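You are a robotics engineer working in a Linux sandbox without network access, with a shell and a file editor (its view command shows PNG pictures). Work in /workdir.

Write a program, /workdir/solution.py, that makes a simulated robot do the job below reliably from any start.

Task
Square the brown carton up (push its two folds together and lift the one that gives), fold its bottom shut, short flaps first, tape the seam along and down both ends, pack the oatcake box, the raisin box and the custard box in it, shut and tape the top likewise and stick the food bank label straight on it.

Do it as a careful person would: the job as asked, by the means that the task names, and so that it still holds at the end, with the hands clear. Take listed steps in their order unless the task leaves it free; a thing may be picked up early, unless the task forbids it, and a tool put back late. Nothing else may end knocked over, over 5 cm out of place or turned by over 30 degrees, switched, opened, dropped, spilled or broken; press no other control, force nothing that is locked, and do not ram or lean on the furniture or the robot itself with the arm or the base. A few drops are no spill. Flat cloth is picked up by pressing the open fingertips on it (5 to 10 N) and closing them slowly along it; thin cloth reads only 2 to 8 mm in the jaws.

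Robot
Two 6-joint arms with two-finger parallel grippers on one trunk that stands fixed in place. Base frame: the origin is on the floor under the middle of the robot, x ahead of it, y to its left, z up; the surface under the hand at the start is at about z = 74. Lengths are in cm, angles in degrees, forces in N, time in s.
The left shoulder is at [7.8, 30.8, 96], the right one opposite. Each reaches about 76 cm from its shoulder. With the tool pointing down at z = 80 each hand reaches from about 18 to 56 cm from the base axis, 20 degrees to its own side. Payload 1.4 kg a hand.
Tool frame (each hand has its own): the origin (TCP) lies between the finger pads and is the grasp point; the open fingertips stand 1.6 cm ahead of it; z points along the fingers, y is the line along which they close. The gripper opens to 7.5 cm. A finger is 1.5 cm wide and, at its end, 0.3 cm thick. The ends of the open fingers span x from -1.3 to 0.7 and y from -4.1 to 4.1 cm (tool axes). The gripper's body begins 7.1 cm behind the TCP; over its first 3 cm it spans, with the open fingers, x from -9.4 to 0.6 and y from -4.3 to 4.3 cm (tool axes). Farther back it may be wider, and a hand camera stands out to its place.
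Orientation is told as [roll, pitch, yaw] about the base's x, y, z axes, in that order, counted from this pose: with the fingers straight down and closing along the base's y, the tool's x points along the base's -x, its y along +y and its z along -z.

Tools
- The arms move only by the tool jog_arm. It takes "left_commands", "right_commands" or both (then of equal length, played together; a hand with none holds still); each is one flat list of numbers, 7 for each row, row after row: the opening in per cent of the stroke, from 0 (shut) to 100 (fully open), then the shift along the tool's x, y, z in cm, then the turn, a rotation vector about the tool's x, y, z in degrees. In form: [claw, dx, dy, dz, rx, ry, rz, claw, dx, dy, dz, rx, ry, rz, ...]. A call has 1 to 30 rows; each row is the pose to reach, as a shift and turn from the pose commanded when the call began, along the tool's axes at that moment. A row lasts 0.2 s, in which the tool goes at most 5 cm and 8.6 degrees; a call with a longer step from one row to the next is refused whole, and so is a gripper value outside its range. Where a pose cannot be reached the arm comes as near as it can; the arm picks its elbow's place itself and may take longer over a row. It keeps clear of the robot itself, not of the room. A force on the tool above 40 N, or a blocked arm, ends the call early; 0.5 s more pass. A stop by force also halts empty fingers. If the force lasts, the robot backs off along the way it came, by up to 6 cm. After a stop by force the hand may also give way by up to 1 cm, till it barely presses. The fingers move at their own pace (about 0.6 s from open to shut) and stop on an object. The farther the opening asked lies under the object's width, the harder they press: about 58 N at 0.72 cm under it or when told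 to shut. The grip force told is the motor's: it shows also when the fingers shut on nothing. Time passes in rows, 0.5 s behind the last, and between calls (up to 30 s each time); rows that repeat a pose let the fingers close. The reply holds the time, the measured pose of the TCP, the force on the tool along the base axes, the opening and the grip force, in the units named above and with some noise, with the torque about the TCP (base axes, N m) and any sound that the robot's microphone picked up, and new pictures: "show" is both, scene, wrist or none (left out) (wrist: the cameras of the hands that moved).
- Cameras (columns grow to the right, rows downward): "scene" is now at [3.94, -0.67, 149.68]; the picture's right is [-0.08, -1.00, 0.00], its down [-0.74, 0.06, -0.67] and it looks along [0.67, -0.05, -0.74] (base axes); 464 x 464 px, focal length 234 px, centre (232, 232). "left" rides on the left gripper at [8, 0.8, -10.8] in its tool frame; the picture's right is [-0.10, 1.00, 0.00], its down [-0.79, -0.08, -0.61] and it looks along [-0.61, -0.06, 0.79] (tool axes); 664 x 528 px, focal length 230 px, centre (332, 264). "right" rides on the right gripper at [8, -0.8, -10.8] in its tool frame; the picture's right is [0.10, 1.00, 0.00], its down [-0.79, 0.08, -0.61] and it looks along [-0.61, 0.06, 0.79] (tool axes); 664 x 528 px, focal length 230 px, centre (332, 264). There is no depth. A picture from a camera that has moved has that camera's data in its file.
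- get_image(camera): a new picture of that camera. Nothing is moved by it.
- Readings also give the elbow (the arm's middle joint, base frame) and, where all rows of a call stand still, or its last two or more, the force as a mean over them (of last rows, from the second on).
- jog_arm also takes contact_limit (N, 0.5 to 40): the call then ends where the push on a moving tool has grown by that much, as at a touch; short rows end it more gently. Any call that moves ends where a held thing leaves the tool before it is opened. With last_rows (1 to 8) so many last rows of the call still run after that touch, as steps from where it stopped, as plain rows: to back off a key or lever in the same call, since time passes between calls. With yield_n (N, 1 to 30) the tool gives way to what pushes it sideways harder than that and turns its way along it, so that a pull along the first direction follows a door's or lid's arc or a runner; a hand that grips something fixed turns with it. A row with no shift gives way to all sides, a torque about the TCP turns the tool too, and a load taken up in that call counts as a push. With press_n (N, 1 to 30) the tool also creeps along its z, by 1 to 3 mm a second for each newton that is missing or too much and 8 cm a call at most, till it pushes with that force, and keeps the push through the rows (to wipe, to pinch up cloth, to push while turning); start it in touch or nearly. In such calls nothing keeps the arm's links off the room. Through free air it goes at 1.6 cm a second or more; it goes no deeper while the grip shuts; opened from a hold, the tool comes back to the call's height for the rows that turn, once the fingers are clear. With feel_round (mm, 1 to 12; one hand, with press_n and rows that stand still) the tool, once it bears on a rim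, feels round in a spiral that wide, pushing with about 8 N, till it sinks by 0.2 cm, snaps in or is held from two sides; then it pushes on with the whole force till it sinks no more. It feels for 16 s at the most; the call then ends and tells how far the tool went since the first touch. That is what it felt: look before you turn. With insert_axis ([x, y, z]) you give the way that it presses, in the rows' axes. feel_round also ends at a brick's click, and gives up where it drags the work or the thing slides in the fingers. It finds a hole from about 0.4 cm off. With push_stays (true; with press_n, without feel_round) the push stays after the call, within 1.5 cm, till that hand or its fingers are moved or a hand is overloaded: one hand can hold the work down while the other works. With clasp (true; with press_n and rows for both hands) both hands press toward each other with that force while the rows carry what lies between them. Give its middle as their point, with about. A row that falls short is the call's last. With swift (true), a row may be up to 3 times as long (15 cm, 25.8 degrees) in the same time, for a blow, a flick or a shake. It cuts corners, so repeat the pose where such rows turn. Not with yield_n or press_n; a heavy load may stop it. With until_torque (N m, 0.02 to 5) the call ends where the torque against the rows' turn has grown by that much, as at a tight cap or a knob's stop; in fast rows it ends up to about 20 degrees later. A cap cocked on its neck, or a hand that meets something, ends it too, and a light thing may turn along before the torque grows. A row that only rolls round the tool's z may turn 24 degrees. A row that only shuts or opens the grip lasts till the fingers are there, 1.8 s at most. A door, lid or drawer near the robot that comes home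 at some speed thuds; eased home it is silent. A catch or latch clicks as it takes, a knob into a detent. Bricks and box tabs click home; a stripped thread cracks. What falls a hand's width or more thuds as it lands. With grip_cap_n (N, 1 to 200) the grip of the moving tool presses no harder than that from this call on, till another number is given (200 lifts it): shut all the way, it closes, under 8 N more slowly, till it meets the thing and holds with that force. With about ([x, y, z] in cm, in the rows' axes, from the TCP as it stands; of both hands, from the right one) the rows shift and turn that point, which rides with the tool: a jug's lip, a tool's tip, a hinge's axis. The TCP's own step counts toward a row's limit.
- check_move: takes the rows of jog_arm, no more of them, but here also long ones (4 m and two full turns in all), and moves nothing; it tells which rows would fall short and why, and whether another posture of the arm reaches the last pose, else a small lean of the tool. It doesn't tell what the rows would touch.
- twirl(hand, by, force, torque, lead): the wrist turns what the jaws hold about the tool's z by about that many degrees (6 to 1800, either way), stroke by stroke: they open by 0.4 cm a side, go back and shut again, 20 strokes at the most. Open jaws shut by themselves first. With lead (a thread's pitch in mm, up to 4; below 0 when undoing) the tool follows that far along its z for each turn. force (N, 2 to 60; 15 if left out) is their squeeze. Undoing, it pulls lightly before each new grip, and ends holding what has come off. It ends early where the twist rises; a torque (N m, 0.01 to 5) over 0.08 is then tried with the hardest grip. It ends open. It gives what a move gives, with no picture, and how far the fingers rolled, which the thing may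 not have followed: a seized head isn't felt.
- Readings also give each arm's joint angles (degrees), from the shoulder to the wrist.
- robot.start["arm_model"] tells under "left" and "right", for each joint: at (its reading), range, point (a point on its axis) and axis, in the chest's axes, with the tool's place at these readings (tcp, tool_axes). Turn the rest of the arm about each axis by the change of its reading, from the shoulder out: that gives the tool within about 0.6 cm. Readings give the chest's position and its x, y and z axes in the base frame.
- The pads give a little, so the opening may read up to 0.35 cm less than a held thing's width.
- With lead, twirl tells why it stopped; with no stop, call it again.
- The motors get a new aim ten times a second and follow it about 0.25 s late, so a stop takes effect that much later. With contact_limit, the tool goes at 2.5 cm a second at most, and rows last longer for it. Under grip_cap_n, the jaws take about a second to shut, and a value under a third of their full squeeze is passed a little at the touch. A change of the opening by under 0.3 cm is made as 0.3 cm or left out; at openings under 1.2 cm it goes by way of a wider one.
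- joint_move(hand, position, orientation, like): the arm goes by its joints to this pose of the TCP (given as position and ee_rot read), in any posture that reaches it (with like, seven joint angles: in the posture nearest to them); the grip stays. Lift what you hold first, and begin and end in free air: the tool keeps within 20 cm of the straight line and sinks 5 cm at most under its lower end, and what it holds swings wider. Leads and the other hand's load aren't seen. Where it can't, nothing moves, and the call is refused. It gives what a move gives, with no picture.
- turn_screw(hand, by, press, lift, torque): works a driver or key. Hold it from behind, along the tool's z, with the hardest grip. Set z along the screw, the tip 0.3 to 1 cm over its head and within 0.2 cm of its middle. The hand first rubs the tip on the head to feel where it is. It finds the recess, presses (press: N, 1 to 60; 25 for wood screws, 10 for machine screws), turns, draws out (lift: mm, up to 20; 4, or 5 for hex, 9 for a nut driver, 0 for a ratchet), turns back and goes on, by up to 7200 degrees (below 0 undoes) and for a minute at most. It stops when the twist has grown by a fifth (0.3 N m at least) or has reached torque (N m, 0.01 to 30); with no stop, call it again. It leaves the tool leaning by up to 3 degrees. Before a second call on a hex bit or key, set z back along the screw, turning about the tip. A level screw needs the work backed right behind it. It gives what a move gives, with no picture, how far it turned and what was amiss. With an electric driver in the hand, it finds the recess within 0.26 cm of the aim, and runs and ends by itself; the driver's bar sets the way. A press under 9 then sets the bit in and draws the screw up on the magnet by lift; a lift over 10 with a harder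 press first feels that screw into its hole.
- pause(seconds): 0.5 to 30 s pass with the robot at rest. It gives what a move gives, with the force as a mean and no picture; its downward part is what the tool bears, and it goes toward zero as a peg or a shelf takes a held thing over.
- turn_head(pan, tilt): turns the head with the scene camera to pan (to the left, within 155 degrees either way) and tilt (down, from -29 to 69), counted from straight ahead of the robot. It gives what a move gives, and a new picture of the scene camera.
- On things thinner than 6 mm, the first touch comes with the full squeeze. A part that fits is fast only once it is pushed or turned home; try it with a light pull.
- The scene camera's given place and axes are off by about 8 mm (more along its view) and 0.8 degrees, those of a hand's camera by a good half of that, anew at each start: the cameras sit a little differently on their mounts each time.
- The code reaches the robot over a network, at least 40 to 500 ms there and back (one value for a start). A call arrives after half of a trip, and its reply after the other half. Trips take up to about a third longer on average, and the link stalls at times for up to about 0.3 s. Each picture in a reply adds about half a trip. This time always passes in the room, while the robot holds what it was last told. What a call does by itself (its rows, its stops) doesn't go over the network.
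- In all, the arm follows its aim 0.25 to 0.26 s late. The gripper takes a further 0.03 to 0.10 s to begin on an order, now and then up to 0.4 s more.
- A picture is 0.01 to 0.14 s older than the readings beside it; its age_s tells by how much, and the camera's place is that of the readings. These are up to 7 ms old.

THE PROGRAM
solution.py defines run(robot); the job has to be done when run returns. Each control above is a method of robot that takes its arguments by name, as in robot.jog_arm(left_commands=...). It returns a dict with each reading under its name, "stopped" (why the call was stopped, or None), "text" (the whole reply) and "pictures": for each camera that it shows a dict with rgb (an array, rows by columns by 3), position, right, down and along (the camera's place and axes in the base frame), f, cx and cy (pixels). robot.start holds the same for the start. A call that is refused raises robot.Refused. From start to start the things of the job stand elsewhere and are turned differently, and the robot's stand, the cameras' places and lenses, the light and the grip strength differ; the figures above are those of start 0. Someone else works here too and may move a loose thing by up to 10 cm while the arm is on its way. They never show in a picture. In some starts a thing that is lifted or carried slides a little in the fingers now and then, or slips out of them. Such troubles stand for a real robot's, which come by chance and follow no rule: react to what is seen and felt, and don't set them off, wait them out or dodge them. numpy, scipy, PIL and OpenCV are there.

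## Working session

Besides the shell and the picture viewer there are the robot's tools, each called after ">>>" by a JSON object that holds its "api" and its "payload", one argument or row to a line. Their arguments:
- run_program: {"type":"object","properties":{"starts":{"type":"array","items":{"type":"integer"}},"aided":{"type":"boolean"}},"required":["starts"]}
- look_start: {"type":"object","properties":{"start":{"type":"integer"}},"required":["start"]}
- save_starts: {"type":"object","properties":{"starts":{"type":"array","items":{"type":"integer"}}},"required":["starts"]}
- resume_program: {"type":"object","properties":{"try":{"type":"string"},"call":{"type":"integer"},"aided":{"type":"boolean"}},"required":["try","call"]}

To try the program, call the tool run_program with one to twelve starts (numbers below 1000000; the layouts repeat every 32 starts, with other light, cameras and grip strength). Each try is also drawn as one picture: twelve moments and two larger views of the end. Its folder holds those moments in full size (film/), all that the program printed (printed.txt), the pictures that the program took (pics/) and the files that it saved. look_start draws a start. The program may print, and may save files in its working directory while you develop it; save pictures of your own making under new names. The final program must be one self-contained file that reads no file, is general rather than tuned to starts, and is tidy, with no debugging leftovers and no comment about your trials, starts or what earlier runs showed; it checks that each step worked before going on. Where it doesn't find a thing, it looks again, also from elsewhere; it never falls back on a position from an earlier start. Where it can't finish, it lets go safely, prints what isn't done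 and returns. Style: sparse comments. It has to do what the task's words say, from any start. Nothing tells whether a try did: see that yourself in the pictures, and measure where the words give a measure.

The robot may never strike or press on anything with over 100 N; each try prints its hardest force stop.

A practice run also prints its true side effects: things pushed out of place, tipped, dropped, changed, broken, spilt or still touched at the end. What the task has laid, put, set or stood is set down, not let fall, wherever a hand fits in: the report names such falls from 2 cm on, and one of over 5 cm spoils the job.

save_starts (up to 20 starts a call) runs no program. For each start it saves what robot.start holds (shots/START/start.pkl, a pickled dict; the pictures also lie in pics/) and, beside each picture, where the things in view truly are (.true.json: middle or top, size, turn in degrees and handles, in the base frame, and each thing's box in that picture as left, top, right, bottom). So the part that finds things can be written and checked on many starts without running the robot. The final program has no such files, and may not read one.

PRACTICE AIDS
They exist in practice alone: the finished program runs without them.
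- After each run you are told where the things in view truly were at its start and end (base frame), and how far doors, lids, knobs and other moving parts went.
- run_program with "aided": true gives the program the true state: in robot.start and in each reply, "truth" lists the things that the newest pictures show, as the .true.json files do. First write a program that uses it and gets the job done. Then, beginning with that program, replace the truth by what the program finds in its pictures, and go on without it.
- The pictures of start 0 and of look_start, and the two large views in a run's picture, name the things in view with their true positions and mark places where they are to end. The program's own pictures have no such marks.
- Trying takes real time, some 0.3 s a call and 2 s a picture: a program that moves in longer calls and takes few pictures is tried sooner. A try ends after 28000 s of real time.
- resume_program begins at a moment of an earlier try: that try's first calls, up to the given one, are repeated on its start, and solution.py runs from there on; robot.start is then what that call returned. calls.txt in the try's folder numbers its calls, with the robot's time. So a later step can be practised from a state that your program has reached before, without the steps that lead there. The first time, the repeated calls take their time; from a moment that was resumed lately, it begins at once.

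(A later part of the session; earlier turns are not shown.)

>>> {"api": "run_program", "payload": {
  "starts": [0,2,8,13,17,21],
  "aided": true
}}

```text
start 0: the program ran to its end; ended at 467 s after 263 calls; force stops 0; side effects: wj gun is still touched; picture: runs/089_start0/film.png
truly, at the start (base frame, cm): brown carton middle [47.8, -18.0, 74.2], turned -92.0 degrees; oatcake box middle [40.4, 10.5, 76.0], turned 91.0 degrees; brown carton inside top [43.3, -17.8, 81.8], turned -92.0 degrees; raisin box middle [54.3, 11.2, 75.8], turned 98.0 degrees; custard box middle [52.3, -1.1, 76.1], turned 171.0 degrees; food bank label middle [76.2, -3.0, 81.5], turned -64.0 degrees; brown carton front bottom flap middle [38.9, -17.6, 74.2], turned to 0.0 degrees (shut 90.0, open 0.0); brown carton left bottom flap middle [39.4, -14.1, 74.8], turned to 0.0 degrees (shut 90.0, open 0.0); brown carton back bottom flap middle [38.3, -32.6, 75.1], turned to 0.0 degrees (shut 90.0, open 0.0); brown carton left wall middle [47.9, -14.4, 74.8], turned to 2.0 degrees (shut 90.0, open 0.0); brown carton back wall middle [47.2, -32.9, 75.1], turned to 178.0 degrees (shut 90.0, open 0.0); brown carton left top flap middle [56.4, -14.8, 74.8], turned to 0.0 degrees (shut 90.0, open 0.0); brown carton front top flap middle [56.7, -18.3, 74.2], turned to 0.0 degrees (shut 90.0, open 0.0); brown carton back top flap middle [56.1, -33.3, 75.1], turned to 0.0 degrees (shut 90.0, open 0.0)
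truly, at the end (base frame, cm): brown carton middle [48.4, -1.2, 86.6], turned 89.0 degrees; custard box middle [54.7, 37.6, 76.1], turned 91.0 degrees; food bank label middle [76.2, -3.0, 81.5], turned -64.0 degrees; red tape gun middle [60.0, -36.8, 97.7], turned 73.0 degrees; brown carton front bottom flap middle [44.6, -1.1, 91.7], turned to 90.3 degrees (shut 90.0, open 0.0); brown carton back wall middle [33.1, -1.0, 86.6], turned to 89.4 degrees (shut 90.0, open 0.0); brown carton left bottom flap middle [40.5, -8.5, 91.3], turned to 90.4 degrees (shut 90.0, open 0.0); brown carton back top flap middle [33.1, -1.0, 77.8], turned to 0.7 degrees (shut 90.0, open 0.0); brown carton front top flap middle [48.4, -1.2, 77.8], turned to -0.2 degrees (shut 90.0, open 0.0); brown carton left wall middle [40.5, -12.3, 86.6], turned to 90.6 degrees (shut 90.0, open 0.0); brown carton left top flap middle [40.5, -12.3, 78.2], turned to 0.0 degrees (shut 90.0, open 0.0); carton leaflet middle [90.4, -41.3, 87.3], turned -82.0 degrees
truly, parts that move: brown carton front bottom flap turns from 90 (shut) to 0 (open) degrees: 0 at the start, -0.9 to 90.4 on the way, 90.3 at the end; brown carton left bottom flap turns from 90 (shut) to 0 (open) degrees: 0 at the start, 0 to 154.3 on the way, 90.4 at the end; brown carton back bottom flap turns from 90 (shut) to 0 (open) degrees: 0 at the start, -7.4 to 90.3 on the way, 88.2 at the end; brown carton left wall turns from 90 (shut) to 0 (open) degrees: 2 at the start, 2 to 134.4 on the way, 90.6 at the end; brown carton back wall turns from 90 (shut) to 0 (open) degrees: 178 at the start, 45.6 to 178 on the way, 89.4 at the end; brown carton left top flap turns from 90 (shut) to 0 (open) degrees: 0 at the start, 0 to 0 on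 the way, 0 at the end; brown carton front top flap turns from 90 (shut) to 0 (open) degrees: 0 at the start, -0.7 to 5.5 on the way, -0.2 at the end; brown carton back top flap turns from 90 (shut) to 0 (open) degrees: 0 at the start, -1.5 to 3.6 on the way, 0.7 at the end
  ! t457 stopped in row 30 (right hand): the arm was blocked; the commanded pose is now the measured one
tape_end: an arm was stopped on its way
  ! t464 right hand out of reach, approached as far as the arm can: row 17 (row 17: the arm can't take that pose from this posture; short by 1.2 cm and 3.0 degrees)
TROUBLE tape2 an arm was stopped on its way 464.4
END tape2 464.4

start 2: the program ran to its end; ended at 216 s after 107 calls; force stops 0; side effects: none; picture: runs/089_start2/film.png
truly, at the start (base frame, cm): brown carton middle [37.0, -12.5, 74.2], turned -90.0 degrees; oatcake box middle [26.3, 6.2, 76.0], turned -99.0 degrees; brown carton inside top [32.5, -12.5, 81.8], turned -90.0 degrees; raisin box middle [37.3, 6.3, 75.8], turned 72.0 degrees; custard box middle [48.2, 11.4, 76.1], turned -106.0 degrees; food bank label middle [59.0, 0.0, 81.5], turned -90.0 degrees; brown carton left bottom flap middle [28.5, -9.0, 74.8], turned to 0.0 degrees (shut 90.0, open 0.0); brown carton front bottom flap middle [28.1, -12.5, 74.2], turned to 0.0 degrees (shut 90.0, open 0.0); brown carton left wall middle [37.0, -9.0, 74.8], turned to 2.0 degrees (shut 90.0, open 0.0); brown carton back bottom flap middle [28.1, -27.5, 75.1], turned to 0.0 degrees (shut 90.0, open 0.0); brown carton back wall middle [37.0, -27.5, 75.1], turned to 178.0 degrees (shut 90.0, open 0.0); brown carton left top flap middle [45.5, -9.0, 74.8], turned to 0.0 degrees (shut 90.0, open 0.0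); brown carton front top flap middle [45.9, -12.5, 74.2], turned to 0.0 degrees (shut 90.0, open 0.0); brown carton back top flap middle [45.9, -27.5, 75.1], turned to 0.0 degrees (shut 90.0, open 0.0); label feeder middle [61.6, 0.0, 77.7], turned -90.0 degrees; red tape gun middle [43.4, -49.6, 76.9], turned 10.0 degrees
truly, at the end (base frame, cm): brown carton middle [34.9, -4.3, 74.2], turned -80.0 degrees; oatcake box middle [28.3, 36.6, 76.0], turned -3.0 degrees; brown carton inside top [30.5, -5.0, 81.8], turned -80.0 degrees; raisin box middle [40.2, 45.6, 75.8], turned -4.0 degrees; custard box middle [27.0, 45.0, 76.1], turned 176.0 degrees; food bank label middle [54.5, 3.9, 81.6], turned -113.0 degrees; brown carton left bottom flap middle [25.9, -2.2, 74.8], turned to 0.0 degrees (shut 90.0, open 0.0); brown carton front bottom flap middle [26.1, -5.7, 74.2], turned to 0.0 degrees (shut 90.0, open 0.0); brown carton right bottom flap middle [29.6, -23.9, 74.4], turned to -0.0 degrees (shut 90.0, open 0.0); brown carton left wall middle [34.3, -0.8, 74.8], turned to 2.0 degrees (shut 90.0, open 0.0); brown carton back bottom flap middle [28.6, -20.5, 75.1], turned to 0.0 degrees (shut 90.0, open 0.0); brown carton right wall middle [38.0, -22.5, 74.4], turned to 2.0 degrees (shut 90.0, open 0.0); red tape gun middle [43.4, -49.6, 76.9], turned 10.0 degrees; brown carton back wall middle [37.4, -19.0, 75.1], turned to 178.0 degrees (shut 90.0, open 0.0); brown carton right top flap middle [46.3, -21.1, 74.4], turned to -0.0 degrees (shut 90.0, open 0.0); brown carton left top flap middle [42.6, 0.6, 74.8], turned to 0.0 degrees (shut 90.0, open 0.0)
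truly, parts that move: brown carton left bottom flap turns from 90 (shut) to 0 (open) degrees: 0 at the start, 0 to 0 on the way, 0 at the end; brown carton front bottom flap turns from 90 (shut) to 0 (open) degrees: 0 at the start, 0 to 0 on the way, 0 at the end; brown carton left wall turns from 90 (shut) to 0 (open) degrees: 2 at the start, 2 to 2 on the way, 2 at the end; brown carton back bottom flap turns from 90 (shut) to 0 (open) degrees: 0 at the start, 0 to 0 on the way, 0 at the end; brown carton back wall turns from 90 (shut) to 0 (open) degrees: 178 at the start, 178 to 178 on the way, 178 at the end; brown carton left top flap turns from 90 (shut) to 0 (open) degrees: 0 at the start, 0 to 0 on the way, 0 at the end; brown carton front top flap turns from 90 (shut) to 0 (open) degrees: 0 at the start, 0 to 0 on the way, 0 at the end; brown carton back top flap turns from 90 (shut) to 0 (open) degrees: 0 at the start, 0 to 0 on the way, 0 at the end
  ! t96 stopped in row 10 (left hand): the held thing left the tool; the commanded pose is now the measured one
make_room: an arm was stopped on its way
  ! t159 left hand out of reach, approached as far as the arm can: row 20 (row 20: the arm would meet the robot's body; short by 1.7 cm and 2.0 degrees)
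square_up: an arm was stopped on its way
  ! t192 left hand out of reach, approached as far as the arm can: row 20 (row 20: the arm would meet the robot's body; short by 1.3 cm and 2.0 degrees)
square_up: an arm was stopped on its way
  ! t209 left hand out of reach, approached as far as the arm can: row 20 (row 20: the arm would meet the robot's body; short by 1.6 cm and 2.0 degrees)
square_up: an arm was stopped on its way
TROUBLE square an arm was stopped on its way 213.0
END square 213.0

start 8: the program ran to its end; ended at 298 s after 157 calls; force stops 1, the hardest at 51 N; side effects: none; picture: runs/089_start8/film.png
truly, at the start (base frame, cm): brown carton middle [38.0, -4.2, 74.2], turned -60.0 degrees; oatcake box middle [31.1, 27.0, 76.0], turned -86.0 degrees; brown carton inside top [34.1, -6.4, 81.8], turned -60.0 degrees; raisin box middle [40.2, 18.2, 75.8], turned -109.0 degrees; custard box middle [51.5, 26.8, 76.1], turned 120.0 degrees; food bank label middle [60.9, 8.3, 81.5], turned -76.0 degrees; brown carton left bottom flap middle [28.9, -5.5, 74.8], turned to 0.0 degrees (shut 90.0, open 0.0); brown carton front bottom flap middle [30.3, -8.7, 74.2], turned to 0.0 degrees (shut 90.0, open 0.0); brown carton left wall middle [36.2, -1.2, 74.8], turned to 2.0 degrees (shut 90.0, open 0.0); brown carton left top flap middle [43.5, 3.1, 74.8], turned to 0.0 degrees (shut 90.0, open 0.0); brown carton front top flap middle [45.6, 0.3, 74.2], turned to 0.0 degrees (shut 90.0, open 0.0); brown carton back bottom flap middle [37.9, -21.6, 75.1], turned to 0.0 degrees (shut 90.0, open 0.0); brown carton back wall middle [45.6, -17.1, 75.1], turned to 178.0 degrees (shut 90.0, open 0.0); brown carton back top flap middle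 [53.2, -12.6, 75.1], turned to 0.0 degrees (shut 90.0, open 0.0); label feeder middle [63.4, 9.0, 77.7], turned -76.0 degrees; red tape gun middle [42.3, -37.7, 76.9], turned 11.0 degrees
truly, at the end (base frame, cm): brown carton middle [45.5, 13.6, 75.0], turned -82.0 degrees; oatcake box middle [32.1, 55.5, 76.0], turned -1.0 degrees; brown carton inside top [40.6, 12.9, 82.3], turned -82.0 degrees; raisin box middle [36.4, 44.9, 75.8], turned -90.0 degrees; custard box middle [27.4, 44.3, 76.1], turned 90.0 degrees; food bank label middle [62.8, 8.9, 81.4], turned -77.0 degrees; brown carton back bottom flap middle [38.2, -1.6, 79.6], turned to -0.9 degrees (shut 90.0, open 0.0); brown carton front bottom flap middle [36.7, 12.5, 74.5], turned to 1.8 degrees (shut 90.0, open 0.0); brown carton right bottom flap middle [39.3, -5.5, 76.7], turned to 1.0 degrees (shut 90.0, open 0.0); brown carton left bottom flap middle [36.4, 16.4, 77.4], turned to -0.8 degrees (shut 90.0, open 0.0); brown carton back wall middle [47.0, -0.5, 80.2], turned to 160.2 degrees (shut 90.0, open 0.0); brown carton right wall middle [47.7, -4.4, 77.2], turned to 19.8 degrees (shut 90.0, open 0.0); brown carton left wall middle [44.8, 17.5, 78.0], turned to 19.8 degrees (shut 90.0, open 0.0); red tape gun middle [42.3, -37.7, 76.9], turned 11.0 degrees; brown carton back top flap middle [55.8, 0.7, 80.9], turned to -2.4 degrees (shut 90.0, open 0.0); brown carton front top flap middle [54.3, 14.8, 75.6], turned to 0.2 degrees (shut 90.0, open 0.0)
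truly, parts that move: brown carton left bottom flap turns from 90 (shut) to 0 (open) degrees: 0 at the start, -0.8 to 0.4 on the way, -0.8 at the end; brown carton front bottom flap turns from 90 (shut) to 0 (open) degrees: 0 at the start, -0.1 to 1.8 on the way, 1.8 at the end; brown carton left wall turns from 90 (shut) to 0 (open) degrees: 2 at the start, 2 to 38.1 on the way, 19.8 at the end; brown carton left top flap turns from 90 (shut) to 0 (open) degrees: 0 at the start, 0 to 1 on the way, 1 at the end; brown carton front top flap turns from 90 (shut) to 0 (open) degrees: 0 at the start, 0 to 0.2 on the way, 0.2 at the end; brown carton back bottom flap turns from 90 (shut) to 0 (open) degrees: 0 at the start, -0.9 to 0 on the way, -0.9 at the end; brown carton back wall turns from 90 (shut) to 0 (open) degrees: 178 at the start, 141.9 to 178 on the way, 160.2 at the end; brown carton back top flap turns from 90 (shut) to 0 (open) degrees: 0 at the start, -2.4 to 0 on the way, -2.4 at the end
  ! t42 stopped in row 3 (left hand): the held thing left the tool; the commanded pose is now the measured one
clear_table: an arm was stopped
square_up: the carton is not square
square_up: the carton is not square
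  ! t291 stopped in row 8 (left hand): the force on the tool passed its limit at 51 N (the readings are from after the stop); the commanded pose is now the measured one
square_up: an arm was stopped
TROUBLE square an arm was stopped 295.1
END square 295.1

start 13: the program ran to its end; ended at 619 s after 291 calls; force stops 0; side effects: none; picture: runs/089_start13/film.png
truly, at the start (base frame, cm): brown carton middle [42.0, -17.5, 74.2], turned -90.0 degrees; oatcake box middle [28.8, 11.6, 76.0], turned -104.0 degrees; brown carton inside top [37.5, -17.5, 81.8], turned -90.0 degrees; raisin box middle [41.0, 5.0, 75.8], turned -94.0 degrees; custard box middle [51.6, 9.0, 76.1], turned 53.0 degrees; food bank label middle [64.0, -5.0, 81.5], turned -90.0 degrees; brown carton front bottom flap middle [33.1, -17.5, 74.2], turned to 0.0 degrees (shut 90.0, open 0.0); brown carton left bottom flap middle [33.5, -14.0, 74.8], turned to 0.0 degrees (shut 90.0, open 0.0); brown carton back bottom flap middle [33.1, -32.5, 75.1], turned to 0.0 degrees (shut 90.0, open 0.0); brown carton left wall middle [42.0, -14.0, 74.8], turned to 2.0 degrees (shut 90.0, open 0.0); brown carton back wall middle [42.0, -32.5, 75.1], turned to 178.0 degrees (shut 90.0, open 0.0); brown carton left top flap middle [50.5, -14.0, 74.8], turned to 0.0 degrees (shut 90.0, open 0.0); brown carton front top flap middle [50.9, -17.5, 74.2], turned to 0.0 degrees (shut 90.0, open 0.0); brown carton back top flap middle [50.9, -32.5, 75.1], turned to 0.0 degrees (shut 90.0, open 0.0); label feeder middle [66.6, -5.0, 77.7], turned -90.0 degrees; red tape gun middle [48.4, -54.6, 76.9], turned 10.0 degrees
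truly, at the end (base frame, cm): brown carton middle [32.6, 0.6, 86.6], turned -92.0 degrees; raisin box middle [45.7, 38.5, 75.8], turned -88.0 degrees; red tape gun middle [50.1, -58.6, 76.9], turned 23.0 degrees
truly, parts that move: brown carton front bottom flap turns from 90 (shut) to 0 (open) degrees: 0 at the start, -2.3 to 90.4 on the way, 90.4 at the end; brown carton left bottom flap turns from 90 (shut) to 0 (open) degrees: 0 at the start, -0.1 to 156 on the way, 92.2 at the end; brown carton back bottom flap turns from 90 (shut) to 0 (open) degrees: 0 at the start, -5.2 to 90.3 on the way, 89.4 at the end; brown carton left wall turns from 90 (shut) to 0 (open) degrees: 2 at the start, 2 to 134.1 on the way, 87.5 at the end; brown carton back wall turns from 90 (shut) to 0 (open) degrees: 178 at the start, 45.9 to 178 on the way, 90.7 at the end; brown carton left top flap turns from 90 (shut) to 0 (open) degrees: 0 at the start, 0 to 0 on the way, 0 at the end; brown carton front top flap turns from 90 (shut) to 0 (open) degrees: 0 at the start, -0.8 to 3.3 on the way, 0.1 at the end; brown carton back top flap turns from 90 (shut) to 0 (open) degrees: 0 at the start, -0.7 to 1.8 on the way, 1 at the end
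tape_end: the tape does not cover the seam and the end
tape_end: the tape does not cover the seam and the end
tape_end: the tape does not cover the seam and the end
TROUBLE tape1 the tape does not cover the seam and the end 613.9
END tape1 613.9

start 17: the program ran to its end; ended at 185 s after 96 calls; force stops 0; side effects: none; picture: runs/089_start17/film.png
truly, at the start (base frame, cm): brown carton middle [32.6, -13.0, 74.2], turned -89.0 degrees; oatcake box middle [25.5, 7.2, 76.0], turned -102.0 degrees; brown carton inside top [28.1, -13.1, 81.8], turned -89.0 degrees; raisin box middle [37.7, 6.2, 75.8], turned -94.0 degrees; custard box middle [53.7, 10.7, 76.1], turned 171.0 degrees; food bank label middle [54.4, -7.9, 81.5], turned -88.0 degrees; brown carton left wall middle [32.5, -9.5, 74.8], turned to 2.0 degrees (shut 90.0, open 0.0); brown carton left bottom flap middle [24.0, -9.6, 74.8], turned to 0.0 degrees (shut 90.0, open 0.0); brown carton front bottom flap middle [23.7, -13.1, 74.2], turned to 0.0 degrees (shut 90.0, open 0.0); brown carton back wall middle [32.8, -28.0, 75.1], turned to 178.0 degrees (shut 90.0, open 0.0); brown carton back bottom flap middle [24.0, -28.1, 75.1], turned to 0.0 degrees (shut 90.0, open 0.0); brown carton left top flap middle [41.0, -9.3, 74.8], turned to 0.0 degrees (shut 90.0, open 0.0); brown carton front top flap middle [41.5, -12.8, 74.2], turned to 0.0 degrees (shut 90.0, open 0.0); brown carton back top flap middle [41.7, -27.8, 75.1], turned to 0.0 degrees (shut 90.0, open 0.0); label feeder middle [57.0, -7.8, 77.7], turned -88.0 degrees
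truly, at the end (base frame, cm): brown carton middle [40.8, 1.1, 74.2], turned -123.0 degrees; oatcake box middle [28.6, 31.7, 76.0], turned 3.0 degrees; brown carton inside top [37.1, 3.5, 81.8], turned -123.0 degrees; raisin box middle [41.7, 38.4, 75.8], turned -88.0 degrees; custard box middle [29.9, 40.0, 76.1], turned -177.0 degrees; food bank label middle [58.2, -7.8, 81.5], turned -89.0 degrees; brown carton left bottom flap middle [35.6, 8.7, 74.8], turned to -0.3 degrees (shut 90.0, open 0.0); brown carton left wall middle [42.7, 4.0, 74.8], turned to 2.0 degrees (shut 90.0, open 0.0); brown carton front bottom flap middle [33.4, 5.9, 74.2], turned to 0.1 degrees (shut 90.0, open 0.0); brown carton right wall middle [30.7, -14.4, 74.4], turned to 2.0 degrees (shut 90.0, open 0.0); brown carton right bottom flap middle [23.6, -9.8, 74.4], turned to 0.1 degrees (shut 90.0, open 0.0); brown carton back wall middle [32.7, -11.5, 75.1], turned to 178.0 degrees (shut 90.0, open 0.0); brown carton back bottom flap middle [25.2, -6.6, 75.1], turned to 0.3 degrees (shut 90.0, open 0.0); brown carton left top flap middle [49.9, -0.6, 74.8], turned to 0.0 degrees (shut 90.0, open 0.0); brown carton right top flap middle [37.9, -19.1, 74.5], turned to 0.3 degrees (shut 90.0, open 0.0); brown carton front top flap middle [48.3, -3.8, 74.2], turned to 0.2 degrees (shut 90.0, open 0.0)
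truly, parts that move: brown carton left wall turns from 90 (shut) to 0 (open) degrees: 2 at the start, 2 to 2 on the way, 2 at the end; brown carton left bottom flap turns from 90 (shut) to 0 (open) degrees: 0 at the start, -0.3 to 0 on the way, -0.3 at the end; brown carton front bottom flap turns from 90 (shut) to 0 (open) degrees: 0 at the start, 0 to 0.1 on the way, 0.1 at the end; brown carton back wall turns from 90 (shut) to 0 (open) degrees: 178 at the start, 178 to 178 on the way, 178 at the end; brown carton back bottom flap turns from 90 (shut) to 0 (open) degrees: 0 at the start, 0 to 0.3 on the way, 0.3 at the end; brown carton left top flap turns from 90 (shut) to 0 (open) degrees: 0 at the start, 0 to 0.1 on the way, 0 at the end; brown carton front top flap turns from 90 (shut) to 0 (open) degrees: 0 at the start, 0 to 0.3 on the way, 0.2 at the end; brown carton back top flap turns from 90 (shut) to 0 (open) degrees: 0 at the start, 0 to 0 on the way, 0 at the end
  ! t141 left hand out of reach, approached as far as the arm can: row 4 (row 4: the arm would meet the robot's body; short by 0.7 cm and 2.0 degrees)
square_up: an arm was stopped
  ! t142 left hand out of reach, approached as far as the arm can: row 2 (row 2: the arm would meet the robot's body; short by 1.4 cm and 1.0 degrees)
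  ! t159 right hand out of reach, approached as far as the arm can: row 3 (row 3: the arm would meet the robot's body; short by 1.3 cm and 0.0 degrees)
square_up: an arm was stopped
  ! t177 right hand out of reach, approached as far as the arm can: row 3 (row 3: the arm would meet the robot's body; short by 1.5 cm and 0.0 degrees)
square_up: an arm was stopped
TROUBLE square an arm was stopped 181.4
END square 181.4

start 21: the program ran to its end; ended at 539 s after 286 calls; force stops 0; side effects: none; picture: runs/089_start21/film.png
truly, at the start (base frame, cm): brown carton middle [45.4, -4.2, 74.2], turned -64.0 degrees; oatcake box middle [40.3, 24.4, 76.0], turned 80.0 degrees; brown carton inside top [41.4, -6.2, 81.8], turned -64.0 degrees; raisin box middle [49.9, 17.3, 75.8], turned -104.0 degrees; custard box middle [58.7, 22.5, 76.1], turned -95.0 degrees; food bank label middle [71.2, 16.1, 81.5], turned -119.0 degrees; brown carton left bottom flap middle [36.2, -4.8, 74.8], turned to 0.0 degrees (shut 90.0, open 0.0); brown carton front bottom flap middle [37.4, -8.1, 74.2], turned to 0.0 degrees (shut 90.0, open 0.0); brown carton left wall middle [43.9, -1.1, 74.8], turned to 2.0 degrees (shut 90.0, open 0.0); brown carton back bottom flap middle [43.9, -21.6, 75.1], turned to 0.0 degrees (shut 90.0, open 0.0); brown carton back wall middle [51.9, -17.8, 75.1], turned to 178.0 degrees (shut 90.0, open 0.0); brown carton left top flap middle [51.5, 2.6, 74.8], turned to 0.0 degrees (shut 90.0, open 0.0); brown carton front top flap middle [53.4, -0.4, 74.2], turned to 0.0 degrees (shut 90.0, open 0.0); brown carton back top flap middle [59.9, -13.9, 75.1], turned to 0.0 degrees (shut 90.0, open 0.0); red tape gun middle [52.1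, -43.5, 76.9], turned 14.0 degrees
truly, at the end (base frame, cm): brown carton middle [32.2, -3.7, 86.2], turned -88.0 degrees; oatcake box middle [37.3, 51.9, 76.0], turned 93.0 degrees; raisin box middle [37.4, 37.8, 75.8], turned -87.0 degrees; food bank label middle [71.2, 16.1, 81.5], turned -119.0 degrees; brown carton left wall middle [39.4, 7.6, 86.4], turned to 88.2 degrees (shut 90.0, open 0.0); brown carton left top flap middle [39.6, 7.5, 77.9], turned to 0.7 degrees (shut 90.0, open 0.0); brown carton front top flap middle [32.3, -3.7, 77.4], turned to -1.5 degrees (shut 90.0, open 0.0); label feeder middle [73.5, 14.9, 77.7], turned -119.0 degrees; red tape gun middle [51.5, -43.2, 76.9], turned 40.0 degrees
truly, parts that move: brown carton left bottom flap turns from 90 (shut) to 0 (open) degrees: 0 at the start, 0 to 157.5 on the way, 92.7 at the end; brown carton front bottom flap turns from 90 (shut) to 0 (open) degrees: 0 at the start, -1.6 to 90.4 on the way, 53.2 at the end; brown carton left wall turns from 90 (shut) to 0 (open) degrees: 2 at the start, 2 to 133.6 on the way, 88.2 at the end; brown carton back bottom flap turns from 90 (shut) to 0 (open) degrees: 0 at the start, -7.8 to 90.5 on the way, 53.4 at the end; brown carton back wall turns from 90 (shut) to 0 (open) degrees: 178 at the start, 46.4 to 178 on the way, 91.8 at the end; brown carton left top flap turns from 90 (shut) to 0 (open) degrees: 0 at the start, -0.1 to 2.5 on the way, 0.7 at the end; brown carton front top flap turns from 90 (shut) to 0 (open) degrees: 0 at the start, -2.4 to 4.3 on the way, -1.5 at the end; brown carton back top flap turns from 90 (shut) to 0 (open) degrees: 0 at the start, 0 to 3 on the way, 0.6 at the end
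clear_table: a finger came down on the custard box
tape_end: the tape does not cover the seam and the end
tape_end: the tape does not cover the seam and the end
tape_end: the carton has moved
TROUBLE tape1 the carton has moved 535.5
END tape1 535.5
```

```bash
cd /workdir && wc -l src/*.py && cat mk.py && cat src/main.py src/dev.py && cat lg.sh && ls runs | tail -20 && df -h . | tail -1
```

```text
  224 src/bot.py
   54 src/dev.py
  360 src/eyes.py
   67 src/fake.py
  798 src/job.py
  174 src/kin.py
   12 src/main.py
  164 src/poses.py
    8 src/x1.py
 1861 total
import sys,glob,os,pickle,base64,subprocess
# mk.py [RUN@tag] [until=tag] [loud=a,b] [files...]
os.chdir('/workdir'); extra="RESUME = None\n"; opt=dict(until='',loud='',tries='2'); files=[]
for a in sys.argv[1:]:
    if '@' in a:
        run,tag=a.split('@'); d=[r for r in sorted(glob.glob('runs/*')) if os.path.basename(r).startswith(run)][0]
        raw=open(f'{d}/ck_{tag}.pkl','rb').read(); t=pickle.loads(raw)[0]
        calls=[l.split() for l in open(d+'/calls.txt') if l[0].isdigit()]
        n=min(calls,key=lambda c:abs(float(c[1])-t)); print('resume',os.path.basename(d),'call',n,t)
        extra=f"RESUME = {base64.b64encode(raw).decode()!r}\nSTAGE = {tag!r}\n"
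    elif '=' in a: k,v=a.split('='); opt[k]=v
    else: files.append(a)
open('solution.py','w').write(''.join(open(f'src/{f}.py').read() for f in ['kin','bot','poses','eyes','dev','job','main']+files)+extra+f"TRIES = {opt['tries']}\nUNTIL = {opt['until']!r}\nLOUD = {tuple(opt['loud'].split(','))!r}\n")
subprocess.run(['python3','-m','py_compile','solution.py']); subprocess.run(['date'])

TAGS = 'begin clear room square upend short1 long1 tape1 tape2 topple upright pack1 pack2 pack3 short2 long2 tape3 tape4 label smooth stow'.split()
def run(robot):
    b = restore(robot) if RESUME else Job(robot); stages = list(zip(TAGS, b.plan()))
    if RESUME: stages = stages[TAGS.index(STAGE) + 1:]
    for tag, (_, f, *args) in stages:
        try: b.attempt(f, *args, tries=TRIES)
        except Trouble as e: print('TROUBLE', tag, e, b.last['t']); break
        out(f"== {tag} {b.last['t']}", False); checkpoint(b, tag)
        if tag == UNTIL: break
    print('END', tag, b.last['t'])
    if tag != 'stow': robot.get_image(camera='scene'); robot.turn_head(pan=150, tilt=-20)

import pickle, base64, sys, time
np.set_printoptions(precision=1, suppress=True, linewidth=200)
DRY = False; MOUNT27 = {'left': A(-0.16, 0.27, -0.78, 0, 0, 0), 'right': A(-0.44, -0.14, 0.09, 0, 0, 0)}; WHITE27 = {'left': A(175.4, 164.3, 152.7), 'right': A(200.3, 181.6, 166.)}
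KNOWN = ('t:', 'left_', 'right_', 'chest', 'head', 'left joints', 'right joints', 'stops so far')
PTS = {'brown carton': (0, -7.7, 0), 'brown carton left wall': (11.2, 0, 0), 'brown carton right wall': (-11.2, 0, 0), 'brown carton back wall': (0, 7.7, 0)}
def flapstr(T): return ' '.join(''.join(w[0] for w in n.split()[2:]) + f"={t['now']:.0f}" for n, t in sorted(T.items()) if 'now' in t and abs(t['now']) > 1.5 and abs(t['now'] - 90) > 0.7 and n.split()[2:] not in (['back', 'wall'], ['right', 'wall']))
FULL = open('full.txt', 'w'); _print = print
def out(s, loud=True):
    s = s.replace('  ', ' ').replace('[ ', '['); FULL.write(s + '\n'); FULL.flush()
    if loud: _print(s)
def print(*a): out(' '.join(map(str, a)))
def note(b, tag, *more):
    T = {t['name']: t for t in b.last.get('truth', [])}
    if tag == 'survey': more = [f"{k[:3]}{v.foot[:2]}{v.yaw:.0f}" for k, v in b.things.items() if k != 'carton']
    if tag == 'carton': c = b.things['carton']; more = [c.foot[:2], round(c.yaw, 1), f"h{c.size[2]:.1f} a{c.angle:.0f} fit{c.fit:.2f}"]
    s = f"[{tag} t{b.last['t']:.0f}] " + ' '.join(f"{m[:3]}{T[m]['centre']} y{T[m]['yaw']:.0f} t{T[m]['tilt']}" if isinstance(m, str) and m in T else f'{m:.2f}' if isinstance(m, float) else str(m) for m in more)
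    for h, a in b.arm.items():
        if norm(a.aim.p - REST[h].p) > 1: s += f" {h[0].upper()}e{a.point(a.aim.at) - a.aim.p}"
    out(s + ' ' + flapstr(T), tag in LOUD)
LOUD = ()
_take = Body.take
def take(s, reply):
    for l in reply['text'].split('\n'):
        if l and not l.startswith(KNOWN): out(f"   ! t{reply['t']:.0f} " + l[:200], 'heard' not in l or 'thud' in l)
    return _take(s, reply)
Body.take = take
_standing = standing
def standing(*a): f = _standing(*a); f.key = a; return f
def plain(v):
    if isinstance(v, Form): return {'__form': getattr(v, 'key', None) or next(k for k in ('FLAT_FORM', 'TUBE_FORM', 'LYING_FORM') if globals()[k] is v)}
    if isinstance(v, dict): return {k: plain(x) for k, x in v.items()}
    if isinstance(v, (list, tuple)): return type(v)(plain(x) for x in v)
    if type(v).__name__ in globals() and hasattr(v, '__dict__'): return {'__class': type(v).__name__, **plain({k: x for k, x in vars(v).items() if k not in ('sight', 'robot', 'last', 'left', 'right') and not k.startswith('_')})}
    return v
def build(v):
        if '__form' in v: k = v['__form']; return globals()[k] if isinstance(k, str) else standing(*k)
        d = {k: build(x) for k, x in v.items() if k != '__class'}
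        if '__class' in v:
            o = object.__new__(globals()[v['__class']]); o.__dict__.update(d); return o
        return d
    if isinstance(v, (list, tuple)): return type(v)(build(x) for x in v)
    return v
def checkpoint(b, tag):
    if not DRY: pickle.dump((b.last['t'], plain(b), {k: v for k, v in b.last.items() if k != 'pictures'}), open(f'ck_{tag}.pkl', 'wb'))
def restore(robot):
    b = object.__new__(Job); b.robot = robot
    vars(b).update(vars(build(pickle.loads(base64.b64decode(RESUME))[1])))
    b.left, b.right = b.arm['left'], b.arm['right']
    if not isinstance(b.mount, dict): b.mount = {'scene': b.mount, **MOUNT27}; b.white = WHITE27
    for a in b.arm.values(): vars(a).setdefault('paper', False)
    vars(b).setdefault('holder', None)
    b.take(b.robot.start); b.look(); return b
# lg.sh run start pattern [n] [width]
grep -E "$3" /workdir/runs/$1_start$2/full.txt | cut -c1-${5:-150} | tail -${4:-30}
078_start17
078_start2
078_start21
078_start8
079_start17
080_start27
081_start27
082_start27
083_start27
084_start27
085_start27
086_start27
087_start27
088_start27
089_start0
089_start13
089_start17
089_start2
089_start21
089_start8
/dev/vda        252G  2.1G   80G   3% /
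```

```bash
cd /workdir && cat src/kin.py src/bot.py
```

```text
import re
from itertools import combinations, permutations, product

import cv2
import numpy as np
from scipy.optimize import least_squares
from scipy.spatial.transform import Rotation as Rot

X, Y, Z = np.eye(3)
DOWN = np.diag([-1.0, 1.0, -1.0])


def A(*v):
    return np.array(v, float)


def norm(v):
    return float(np.linalg.norm(v))


def unit(v):
    return np.asarray(v, float) / norm(v)


def sin(a):
    return np.sin(np.radians(a))


def cos(a):
    return np.cos(np.radians(a))


def wrap(a, period=360):
    return (a + period / 2) % period - period / 2


def heading(v):
    return float(np.degrees(np.arctan2(v[1], v[0])))


def rotv(v):
    return cv2.Rodrigues(np.radians(np.asarray(v, float)))[0]


def logr(R):
    return Rot.from_matrix(R).as_rotvec(degrees=True)


def rpy(r, p, y):
    return rotv(Z * y) @ rotv(Y * p) @ rotv(X * r) @ DOWN


def to_rpy(R):
    return Rot.from_matrix(R @ DOWN).as_euler('xyz', degrees=True)


def frame(z, x):
    z = unit(z)
    x = unit(x - z * np.dot(x, z))
    return np.column_stack([x, np.cross(z, x), z])


def lean(way, tilt, roll=0):
    """Fingers tilted from straight down toward a heading, then rolled."""
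    return rotv(Z * way) @ rotv(-Y * tilt) @ rotv(Z * roll) @ DOWN


# ---------------------------------------------------------------- arm model

SIDE = {'left': 1, 'right': -1}
UPPER, FORE, BEND, WRIST, HAND, CRANK = 26.4, 25.22, 13.76, 7.4, 16.55, 4.45
LIMITS = np.array([[-148, 173], [-88, 118], [16, 175], [-88, 88], [2, 178], [-118, 118]], float)
STIFFNESS = A(80, 80, 80, 10, 10, 10)
FRICTION = A(0.33, 0.52, 0.55, 0.6, 0.52, 0.35)


def ik(hand, p, R):
    """Joint angles for a TCP pose, and their least distance from a limit."""
    s, z = SIDE[hand], R[:, 2]
    w = p - CRANK * R[:, 0] - HAND * z - A(6, 30 * s, 96)
    az = np.arctan2(w[1], w[0])
    e, n = A(np.cos(az), np.sin(az), 0), A(-np.sin(az), np.cos(az), 0)
    side = np.arcsin(np.clip(z @ n, -1, 1))
    pitch = (np.arctan2(z @ e, z[2]) + 0.5) % (2 * np.pi) - 0.5
    r = np.hypot(w[0], w[1]) - 2 - WRIST * np.sin(pitch)
    v = w[2] - WRIST * np.cos(pitch)
    c = (r * r + v * v - UPPER ** 2 - FORE ** 2) / (2 * UPPER * FORE)
    elbow = np.arccos(np.clip(c, -1, 1))
    shoulder = np.arctan2(r, v) - np.arctan2(FORE * np.sin(elbow), UPPER + FORE * np.cos(elbow))
    x0 = np.cos(pitch) * e - np.sin(pitch) * Z
    roll = np.arctan2(R[:, 0] @ np.cross(z, x0), R[:, 0] @ x0)
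    q = np.degrees([-s * az, shoulder, elbow, pitch - shoulder - elbow, s * side, -s * roll])
    q += [0, 0, BEND, -BEND, 90, 0]
    return q, min((q - LIMITS[:, 0]).min(), (LIMITS[:, 1] - q).min()) + min(0, (1 - c) * 200)


def chain(hand, q):
    """TCP pose, and a point and the axis of each joint."""
    s = SIDE[hand]
    e, n = A(cos(q[0]), -s * sin(q[0]), 0), A(s * sin(q[0]), cos(q[0]), 0)
    pitch, side, roll = q[1] + q[2] + q[3], s * (q[4] - 90), -s * q[5]
    p0 = A(6, 30 * s, 96)
    p1 = p0 + 2 * e
    p2 = p1 + UPPER * (sin(q[1]) * e + cos(q[1]) * Z)
    p3 = p2 + FORE * (sin(q[1] + q[2] - BEND) * e + cos(q[1] + q[2] - BEND) * Z)
    d = sin(pitch) * e + cos(pitch) * Z
    p4 = p3 + WRIST * d
    z, x0 = cos(side) * d + sin(side) * n, cos(pitch) * e - sin(pitch) * Z
    x = cos(roll) * x0 + sin(roll) * np.cross(z, x0)
    R = np.column_stack([x, np.cross(z, x), z])
    return p4 + CRANK * x + HAND * z, R, np.array([p0, p1, p2, p3, p4, p4]), np.array([-s * Z, n, n, n, -s * x0, -s * z])


def fk(hand, q):
    return chain(hand, q)[:2]


def give(hand, q, point, force):
    """Degrees by which the joints must be aimed further to exert a force at a point."""
    points, axes = chain(hand, q)[2:]
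    return np.degrees(np.cross(axes, point - points) @ force / 100 / STIFFNESS)



# ---------------------------------------------------------------- arm shape

PLATE = A(16, 87)
FINGER = np.array([[-0.3, 0.1, 1.0, 0.6], [-0.6, 0.3, -0.6, 0.9], [-0.6, 0.6, -2.6, 1.2], [-2.6, 0.6, -2.6, 1.1],
                   [-1, 1, -5, 1.7], [-4.2, 1, -5, 1.7]])
PALM = np.array([[x, y, -7.4, 1.6] for x in (-0.9, -4.4, -7.9) for y in (-2.8, 0, 2.8)]
                + [[-4.4, 0, -11.5, 3], [-4.4, 0, -16.5, 3.2], [1.5, 0, -12.2, 0.9], [5, 0, -12, 0.9], [8.5, 0, -11.6, 1.9]])


def balls(hand, q, width=0):
    """The hand and forearm as spheres (x, y, z, radius); the fingers come first."""
    p, R, joints, axes = chain(hand, q)
    finger = FINGER + [0, width / 2, 0, 0]
    tool = np.vstack([finger, finger * [1, -1, 1, 1], PALM])
    arm = [[*(joints[4] + SIDE[hand] * axes[4] * 6.5), 3.8], [*joints[3], 3.8]]
    arm += [[*(joints[2] + (joints[3] - joints[2]) * t), 3.5] for t in (0, 0.3, 0.55, 0.8)]
    return np.vstack([np.column_stack([p + tool[:, :3] @ R.T, tool[:, 3]]), arm])


def off_plate(s):
    d = s[:, [0, 2]] - PLATE
    return (np.linalg.norm(np.maximum(d, 0), axis=1) + np.minimum(d.max(1), 0) - s[:, 3]).min()


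def apart(a, b):
    return (np.linalg.norm(a[:, None, :3] - b[None, :, :3], axis=2) - a[:, None, 3] - b[None, :, 3]).min()


class Block:
    """An upright cuboid: the middle of its underside, its turn and its size."""

    def __init__(self, foot, yaw, size):
        self.foot, self.yaw, self.size, self.W = A(*foot), yaw, A(*size), rotv(Z * yaw)

    def at(self, x=0, y=0, z=0):
        return self.foot + self.W @ A(x, y, z)

    def corners(self):
        return np.array([self.at(*(self.size * (x, y, z))) for z in (0, 1)
                         for x, y in ((0.5, 0.5), (0.5, -0.5), (-0.5, -0.5), (-0.5, 0.5))])

    def rim(self):
        """Points round the lower edge, as spheres of no size."""
        c = self.corners()[:4] + Z
        points = np.vstack([np.linspace(a, b, int(norm(b - a) / 2) + 2) for a, b in zip(c, np.roll(c, 1, 0))])
        return np.column_stack([points, np.zeros(len(points))])

    def gap(self, s):
        d = np.abs((s[:, :3] - self.at(z=self.size[2] / 2)) @ self.W) - self.size / 2
        return (np.linalg.norm(np.maximum(d, 0), axis=1) + np.minimum(d.max(1), 0) - s[:, 3]).min()

# ---------------------------------------------------------------- motion

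HANDS = ('left', 'right')
TCP, TIP = A(0, 0, 0), A(-0.1, 0, 1.6)
CLEAR = 3.0


class Trouble(Exception):
    pass


class Aim:
    """Where the tool point `at` is to be, the tool's axes, the force it exerts and the grip."""

    def __init__(self, p, R, at=TIP, f=(0, 0, 0), grip=None):
        self.p, self.R, self.at, self.f, self.grip = A(*p), R, A(*at), A(*f), grip

    def point(self, at):
        return self.p + self.R @ (at - self.at)

    def but(self, by=(0, 0, 0), **changes):
        aim = Aim(**{**vars(self), **changes})
        aim.p = aim.p + A(*by)
        return aim

    def joints(self, hand):
        return ik(hand, self.point(TCP), self.R)


REST = {hand: Aim((17, 47 * s, 101), lean(55 * s, 8), TCP) for hand, s in SIDE.items()}


class Arm:
    def __init__(self, hand, reading):
        self.hand, self.load, self.held, self.paper, self.way_out = hand, None, None, False, []
        self.grip = 100 if reading[hand + '_grip_width'] > 7 else 0
        self.read(reading)
        self.settle()

    def read(self, reading):
        hand = self.hand
        self.p, self.R = A(*reading[hand + '_position']), rpy(*reading[hand + '_ee_rot'])
        self.force, self.width = A(*reading[hand + '_force']), reading[hand + '_grip_width']

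    def settle(self):
        self.sent = self.p, self.R
        self.aim = Aim(self.p, self.R, TCP, grip=self.grip)
        self.q, self.play, self.trim = self.aim.joints(self.hand)[0], np.zeros(6), np.zeros(6)

    def point(self, at=TIP):
        return self.p + self.R @ at

    def command(self, aim):
        """The pose to ask for, so that the soft joints come to rest at the aim."""
        q = aim.joints(self.hand)[0]
        self.play = np.clip(self.play + (q - self.q) / 0.12, -1, 1)
        self.trim = self.trim * np.exp(-norm(q - self.q) / 40)
        self.q, self.aim, self.grip = q, aim, aim.grip
        ask = q + self.play * FRICTION + self.trim + give(self.hand, q, aim.p, aim.f)
        if self.load:
            ask += give(self.hand, q, aim.point(self.load[1]), self.load[0] * Z)
        return fk(self.hand, np.clip(ask, LIMITS[:, 0] + 0.7, LIMITS[:, 1] - 0.7))


def between(hand, a, b, t, swing):
    f = a.f + (b.f - a.f) * t
    if swing:
        qa, qb = a.joints(hand)[0], b.joints(hand)[0]
        p, R = fk(hand, qa + (qb - qa) * t)
        return Aim(p + R @ b.at, R, b.at, f, b.grip)
    start = a.point(b.at)
    return Aim(start + (b.p - start) * t, a.R @ rotv(logr(a.R.T @ b.R) * t), b.at, f, b.grip)


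def span(a, b, step, turn):
    return max(norm(b[0] - a[0]) / step, norm(logr(a[1].T @ b[1])) / turn)


class Body:
    def __init__(self, robot):
        self.robot, self.last = robot, robot.start
        self.arm = {hand: Arm(hand, robot.start) for hand in HANDS}
        self.left, self.right = self.arm['left'], self.arm['right']

    def blocks(self):
        return [Block((60, 0, 64), 0, (90, 200, 10))]

    def take(self, reply):
        self.last = reply
        for arm in self.arm.values():
            arm.read(reply)
        return reply

    def move(self, left=None, right=None, step=4.0, turn=7.5, hold=0, swing=False, **options):
        """Runs the hands through their aims together; False if the robot stopped short."""
        ways = {h: list(w) if isinstance(w, (list, tuple)) else [w]
                for h, w in zip(HANDS, (left, right)) if w is not None}
        rows = {h: [] for h in ways}
        for k in range(max(map(len, ways.values()))):
            legs, count = {}, 1
            for h, way in ways.items():
                a, b = self.arm[h].aim, way[min(k, len(way) - 1)]
                b = b.but(grip=a.grip) if b.grip is None else b
                poses = [between(h, a, b, t, swing) for t in np.linspace(0, 1, 5 if swing else 2)]
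                poses = [(m.point(TCP), m.R) for m in poses]
                length = sum(span(p, q, step, turn) for p, q in zip(poses, poses[1:]))
                legs[h], count = (a, b), max(count, int(np.ceil(max(length, norm(b.f - a.f) / 2.5))))
            for i in range(1, count + 1):
                for h, (a, b) in legs.items():
                    rows[h].append((*self.arm[h].command(between(h, a, b, i / count, swing)), b.grip))
        return self.play({h: r + r[-1:] * hold for h, r in rows.items()}, **options)

    def play(self, rows, **options):
        queue, at = [], {h: self.arm[h].sent for h in rows}
        for row in zip(*rows.values()):
            row = dict(zip(rows, row))
            count = int(max(span(at[h], row[h], 4.9, 8.4) for h in row)) + 1
            for t in np.arange(1, count + 1) / count:
                queue.append({h: (at[h][0] + (p - at[h][0]) * t, at[h][1] @ rotv(logr(at[h][1].T @ R) * t), grip)
                              for h, (p, R, grip) in row.items()})
            at = row
        for i in range(0, len(queue), 30):
            part, commands = queue[i:i + 30], {}
            for h in rows:
                p, R = self.arm[h].sent
                commands[h + '_commands'] = [float(v) for row in part for v in
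                                             (row[h][2], *(R.T @ (row[h][0] - p)), *logr(R.T @ row[h][1]))]
                self.arm[h].sent = part[-1][h][:2]
            try:
                reply = self.take(self.robot.jog_arm(**commands, **options))
            except self.robot.Refused:
                reply = {'stopped': 'refused', 'text': ''}
            lost = re.search(r'row (\d+) \((\w+) hand\): the held thing left', reply['text'])
            if lost and self.arm[lost[2]].paper:
                return self.play_on(queue[i + int(lost[1]) - 1:], **options)
            if reply['stopped'] or 'out of reach' in reply['text']:
                for h in HANDS if reply['stopped'] else rows:
                    self.arm[h].settle()
                return False
        return True

    def play_on(self, queue, **options):
        """Paper is too thin for the jaws to tell that they hold it, so such a stop means nothing."""
        rows = {h: [row.get(h, (*arm.sent, arm.grip)) for row in queue] for h, arm in self.arm.items()}
        for arm in self.arm.values():
            arm.sent = arm.p, arm.R
        return self.play(rows, **options)

    def steady(self, *hands, within=0.15, tries=3):
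        """Trims the joints of hands in free air until the readings meet the aims."""
        for _ in range(tries):
            rows = {}
            for h in hands:
                arm = self.arm[h]
                if norm(arm.point(arm.aim.at) - arm.aim.p) > within:
                    error = arm.q - ik(h, arm.p, arm.R)[0]
                    off = np.abs(error) > 0.1
                    arm.trim = arm.trim + np.where(off & (arm.play * error > 0), np.clip(error, -3, 3), 0)
                    arm.play = np.where(off, np.sign(error), arm.play)
                    rows[h] = [(*arm.command(arm.aim), arm.grip)]
            if not rows or not self.play(rows):
                break

    def shape(self, hand, q):
        arm = self.arm[hand]
        s = balls(hand, q, arm.grip * 0.075)
        if arm.held is None:
            return s
        p, R = fk(hand, q)
        return np.vstack([s, np.column_stack([p + arm.held[:, :3] @ R.T, arm.held[:, 3]])])

    def leeway(self, q, hands):
        s = {h: self.shape(h, q[h]) for h in HANDS}
        moving = np.vstack([s[h] for h in hands])
        return min(apart(*s.values()) - 1, off_plate(moving) + 1, *(b.gap(moving) for b in self.blocks()))

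    def routes(self, start, goal):
        def raised(q, by, hands):
            return {h: q[h] + A(0, -by, 0, 0, 0, 0) * (h in hands) for h in HANDS}

        both = [h for h in HANDS if goal[h] is not start[h]]
        rest = {h: REST[h].joints(h)[0] if h in both else start[h] for h in HANDS}
        stops = [[]] + [[{**start, h: goal[h]}] for h in both if len(both) == 2] + [[rest], [rest, {**goal, 'left': rest['left']}]]
        for middle in stops:
            for up, down in ((0, 0), (0, 10), (10, 0), (10, 10), (10, 22), (22, 10), (22, 22), (35, 35)):
                way = [start, *middle, goal]
                path = [start]
                for a, b in zip(way, way[1:]):
                    hands = [h for h in HANDS if a[h] is not b[h]]
                    path += [raised(a, up, hands)] * (up > 0) + [raised(b, down, hands)] * (down > 0) + [b]
                yield path

    def travel(self, left=None, right=None, **options):
        """Swings the hands to their aims on a way that keeps clear of everything known."""
        aims = {h: aim for h, aim in zip(HANDS, (left, right)) if aim is not None}
        start = {h: self.arm[h].q for h in HANDS}
        goal = {**start, **{h: aim.joints(h)[0] for h, aim in aims.items()}}
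        ends = [(q, min(self.leeway(q, aims), CLEAR) - 0.4) for q in (start, goal)]
        best = -np.inf, None
        for path in self.routes(start, goal):
            worst = 0
            for a, b in zip(path, path[1:]):
                count = int(max(np.abs(a[h] - b[h]).max() for h in aims) / 4) + 2
                for t in np.arange(1, count + 1) / count:
                    q = {h: a[h] + (b[h] - a[h]) * t for h in HANDS}
                    need = min(CLEAR, *(gap + 0.04 * max(norm(q[h] - end[h]) for h in aims) for end, gap in ends))
                    worst = min(worst, self.leeway(q, aims) - need)
                    if worst < best[0]:
                        break
            if worst > best[0]:
                best = worst, path
            if worst == 0:
                break
        if best[0] < -2:
            raise Trouble('no free way for the arms')
        ways = {h: [Aim(*fk(h, q[h]), TCP) for q in best[1][1:-1]] + [aim] for h, aim in aims.items()}
        if not self.move(**ways, swing=True, **options):
            raise Trouble('an arm was stopped on its way')

    def rest(self, *hands):
        away = [h for h in hands or HANDS if norm(self.arm[h].q - REST[h].joints(h)[0]) > 1]
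        if away:
            self.travel(**{h: REST[h] for h in away})
```

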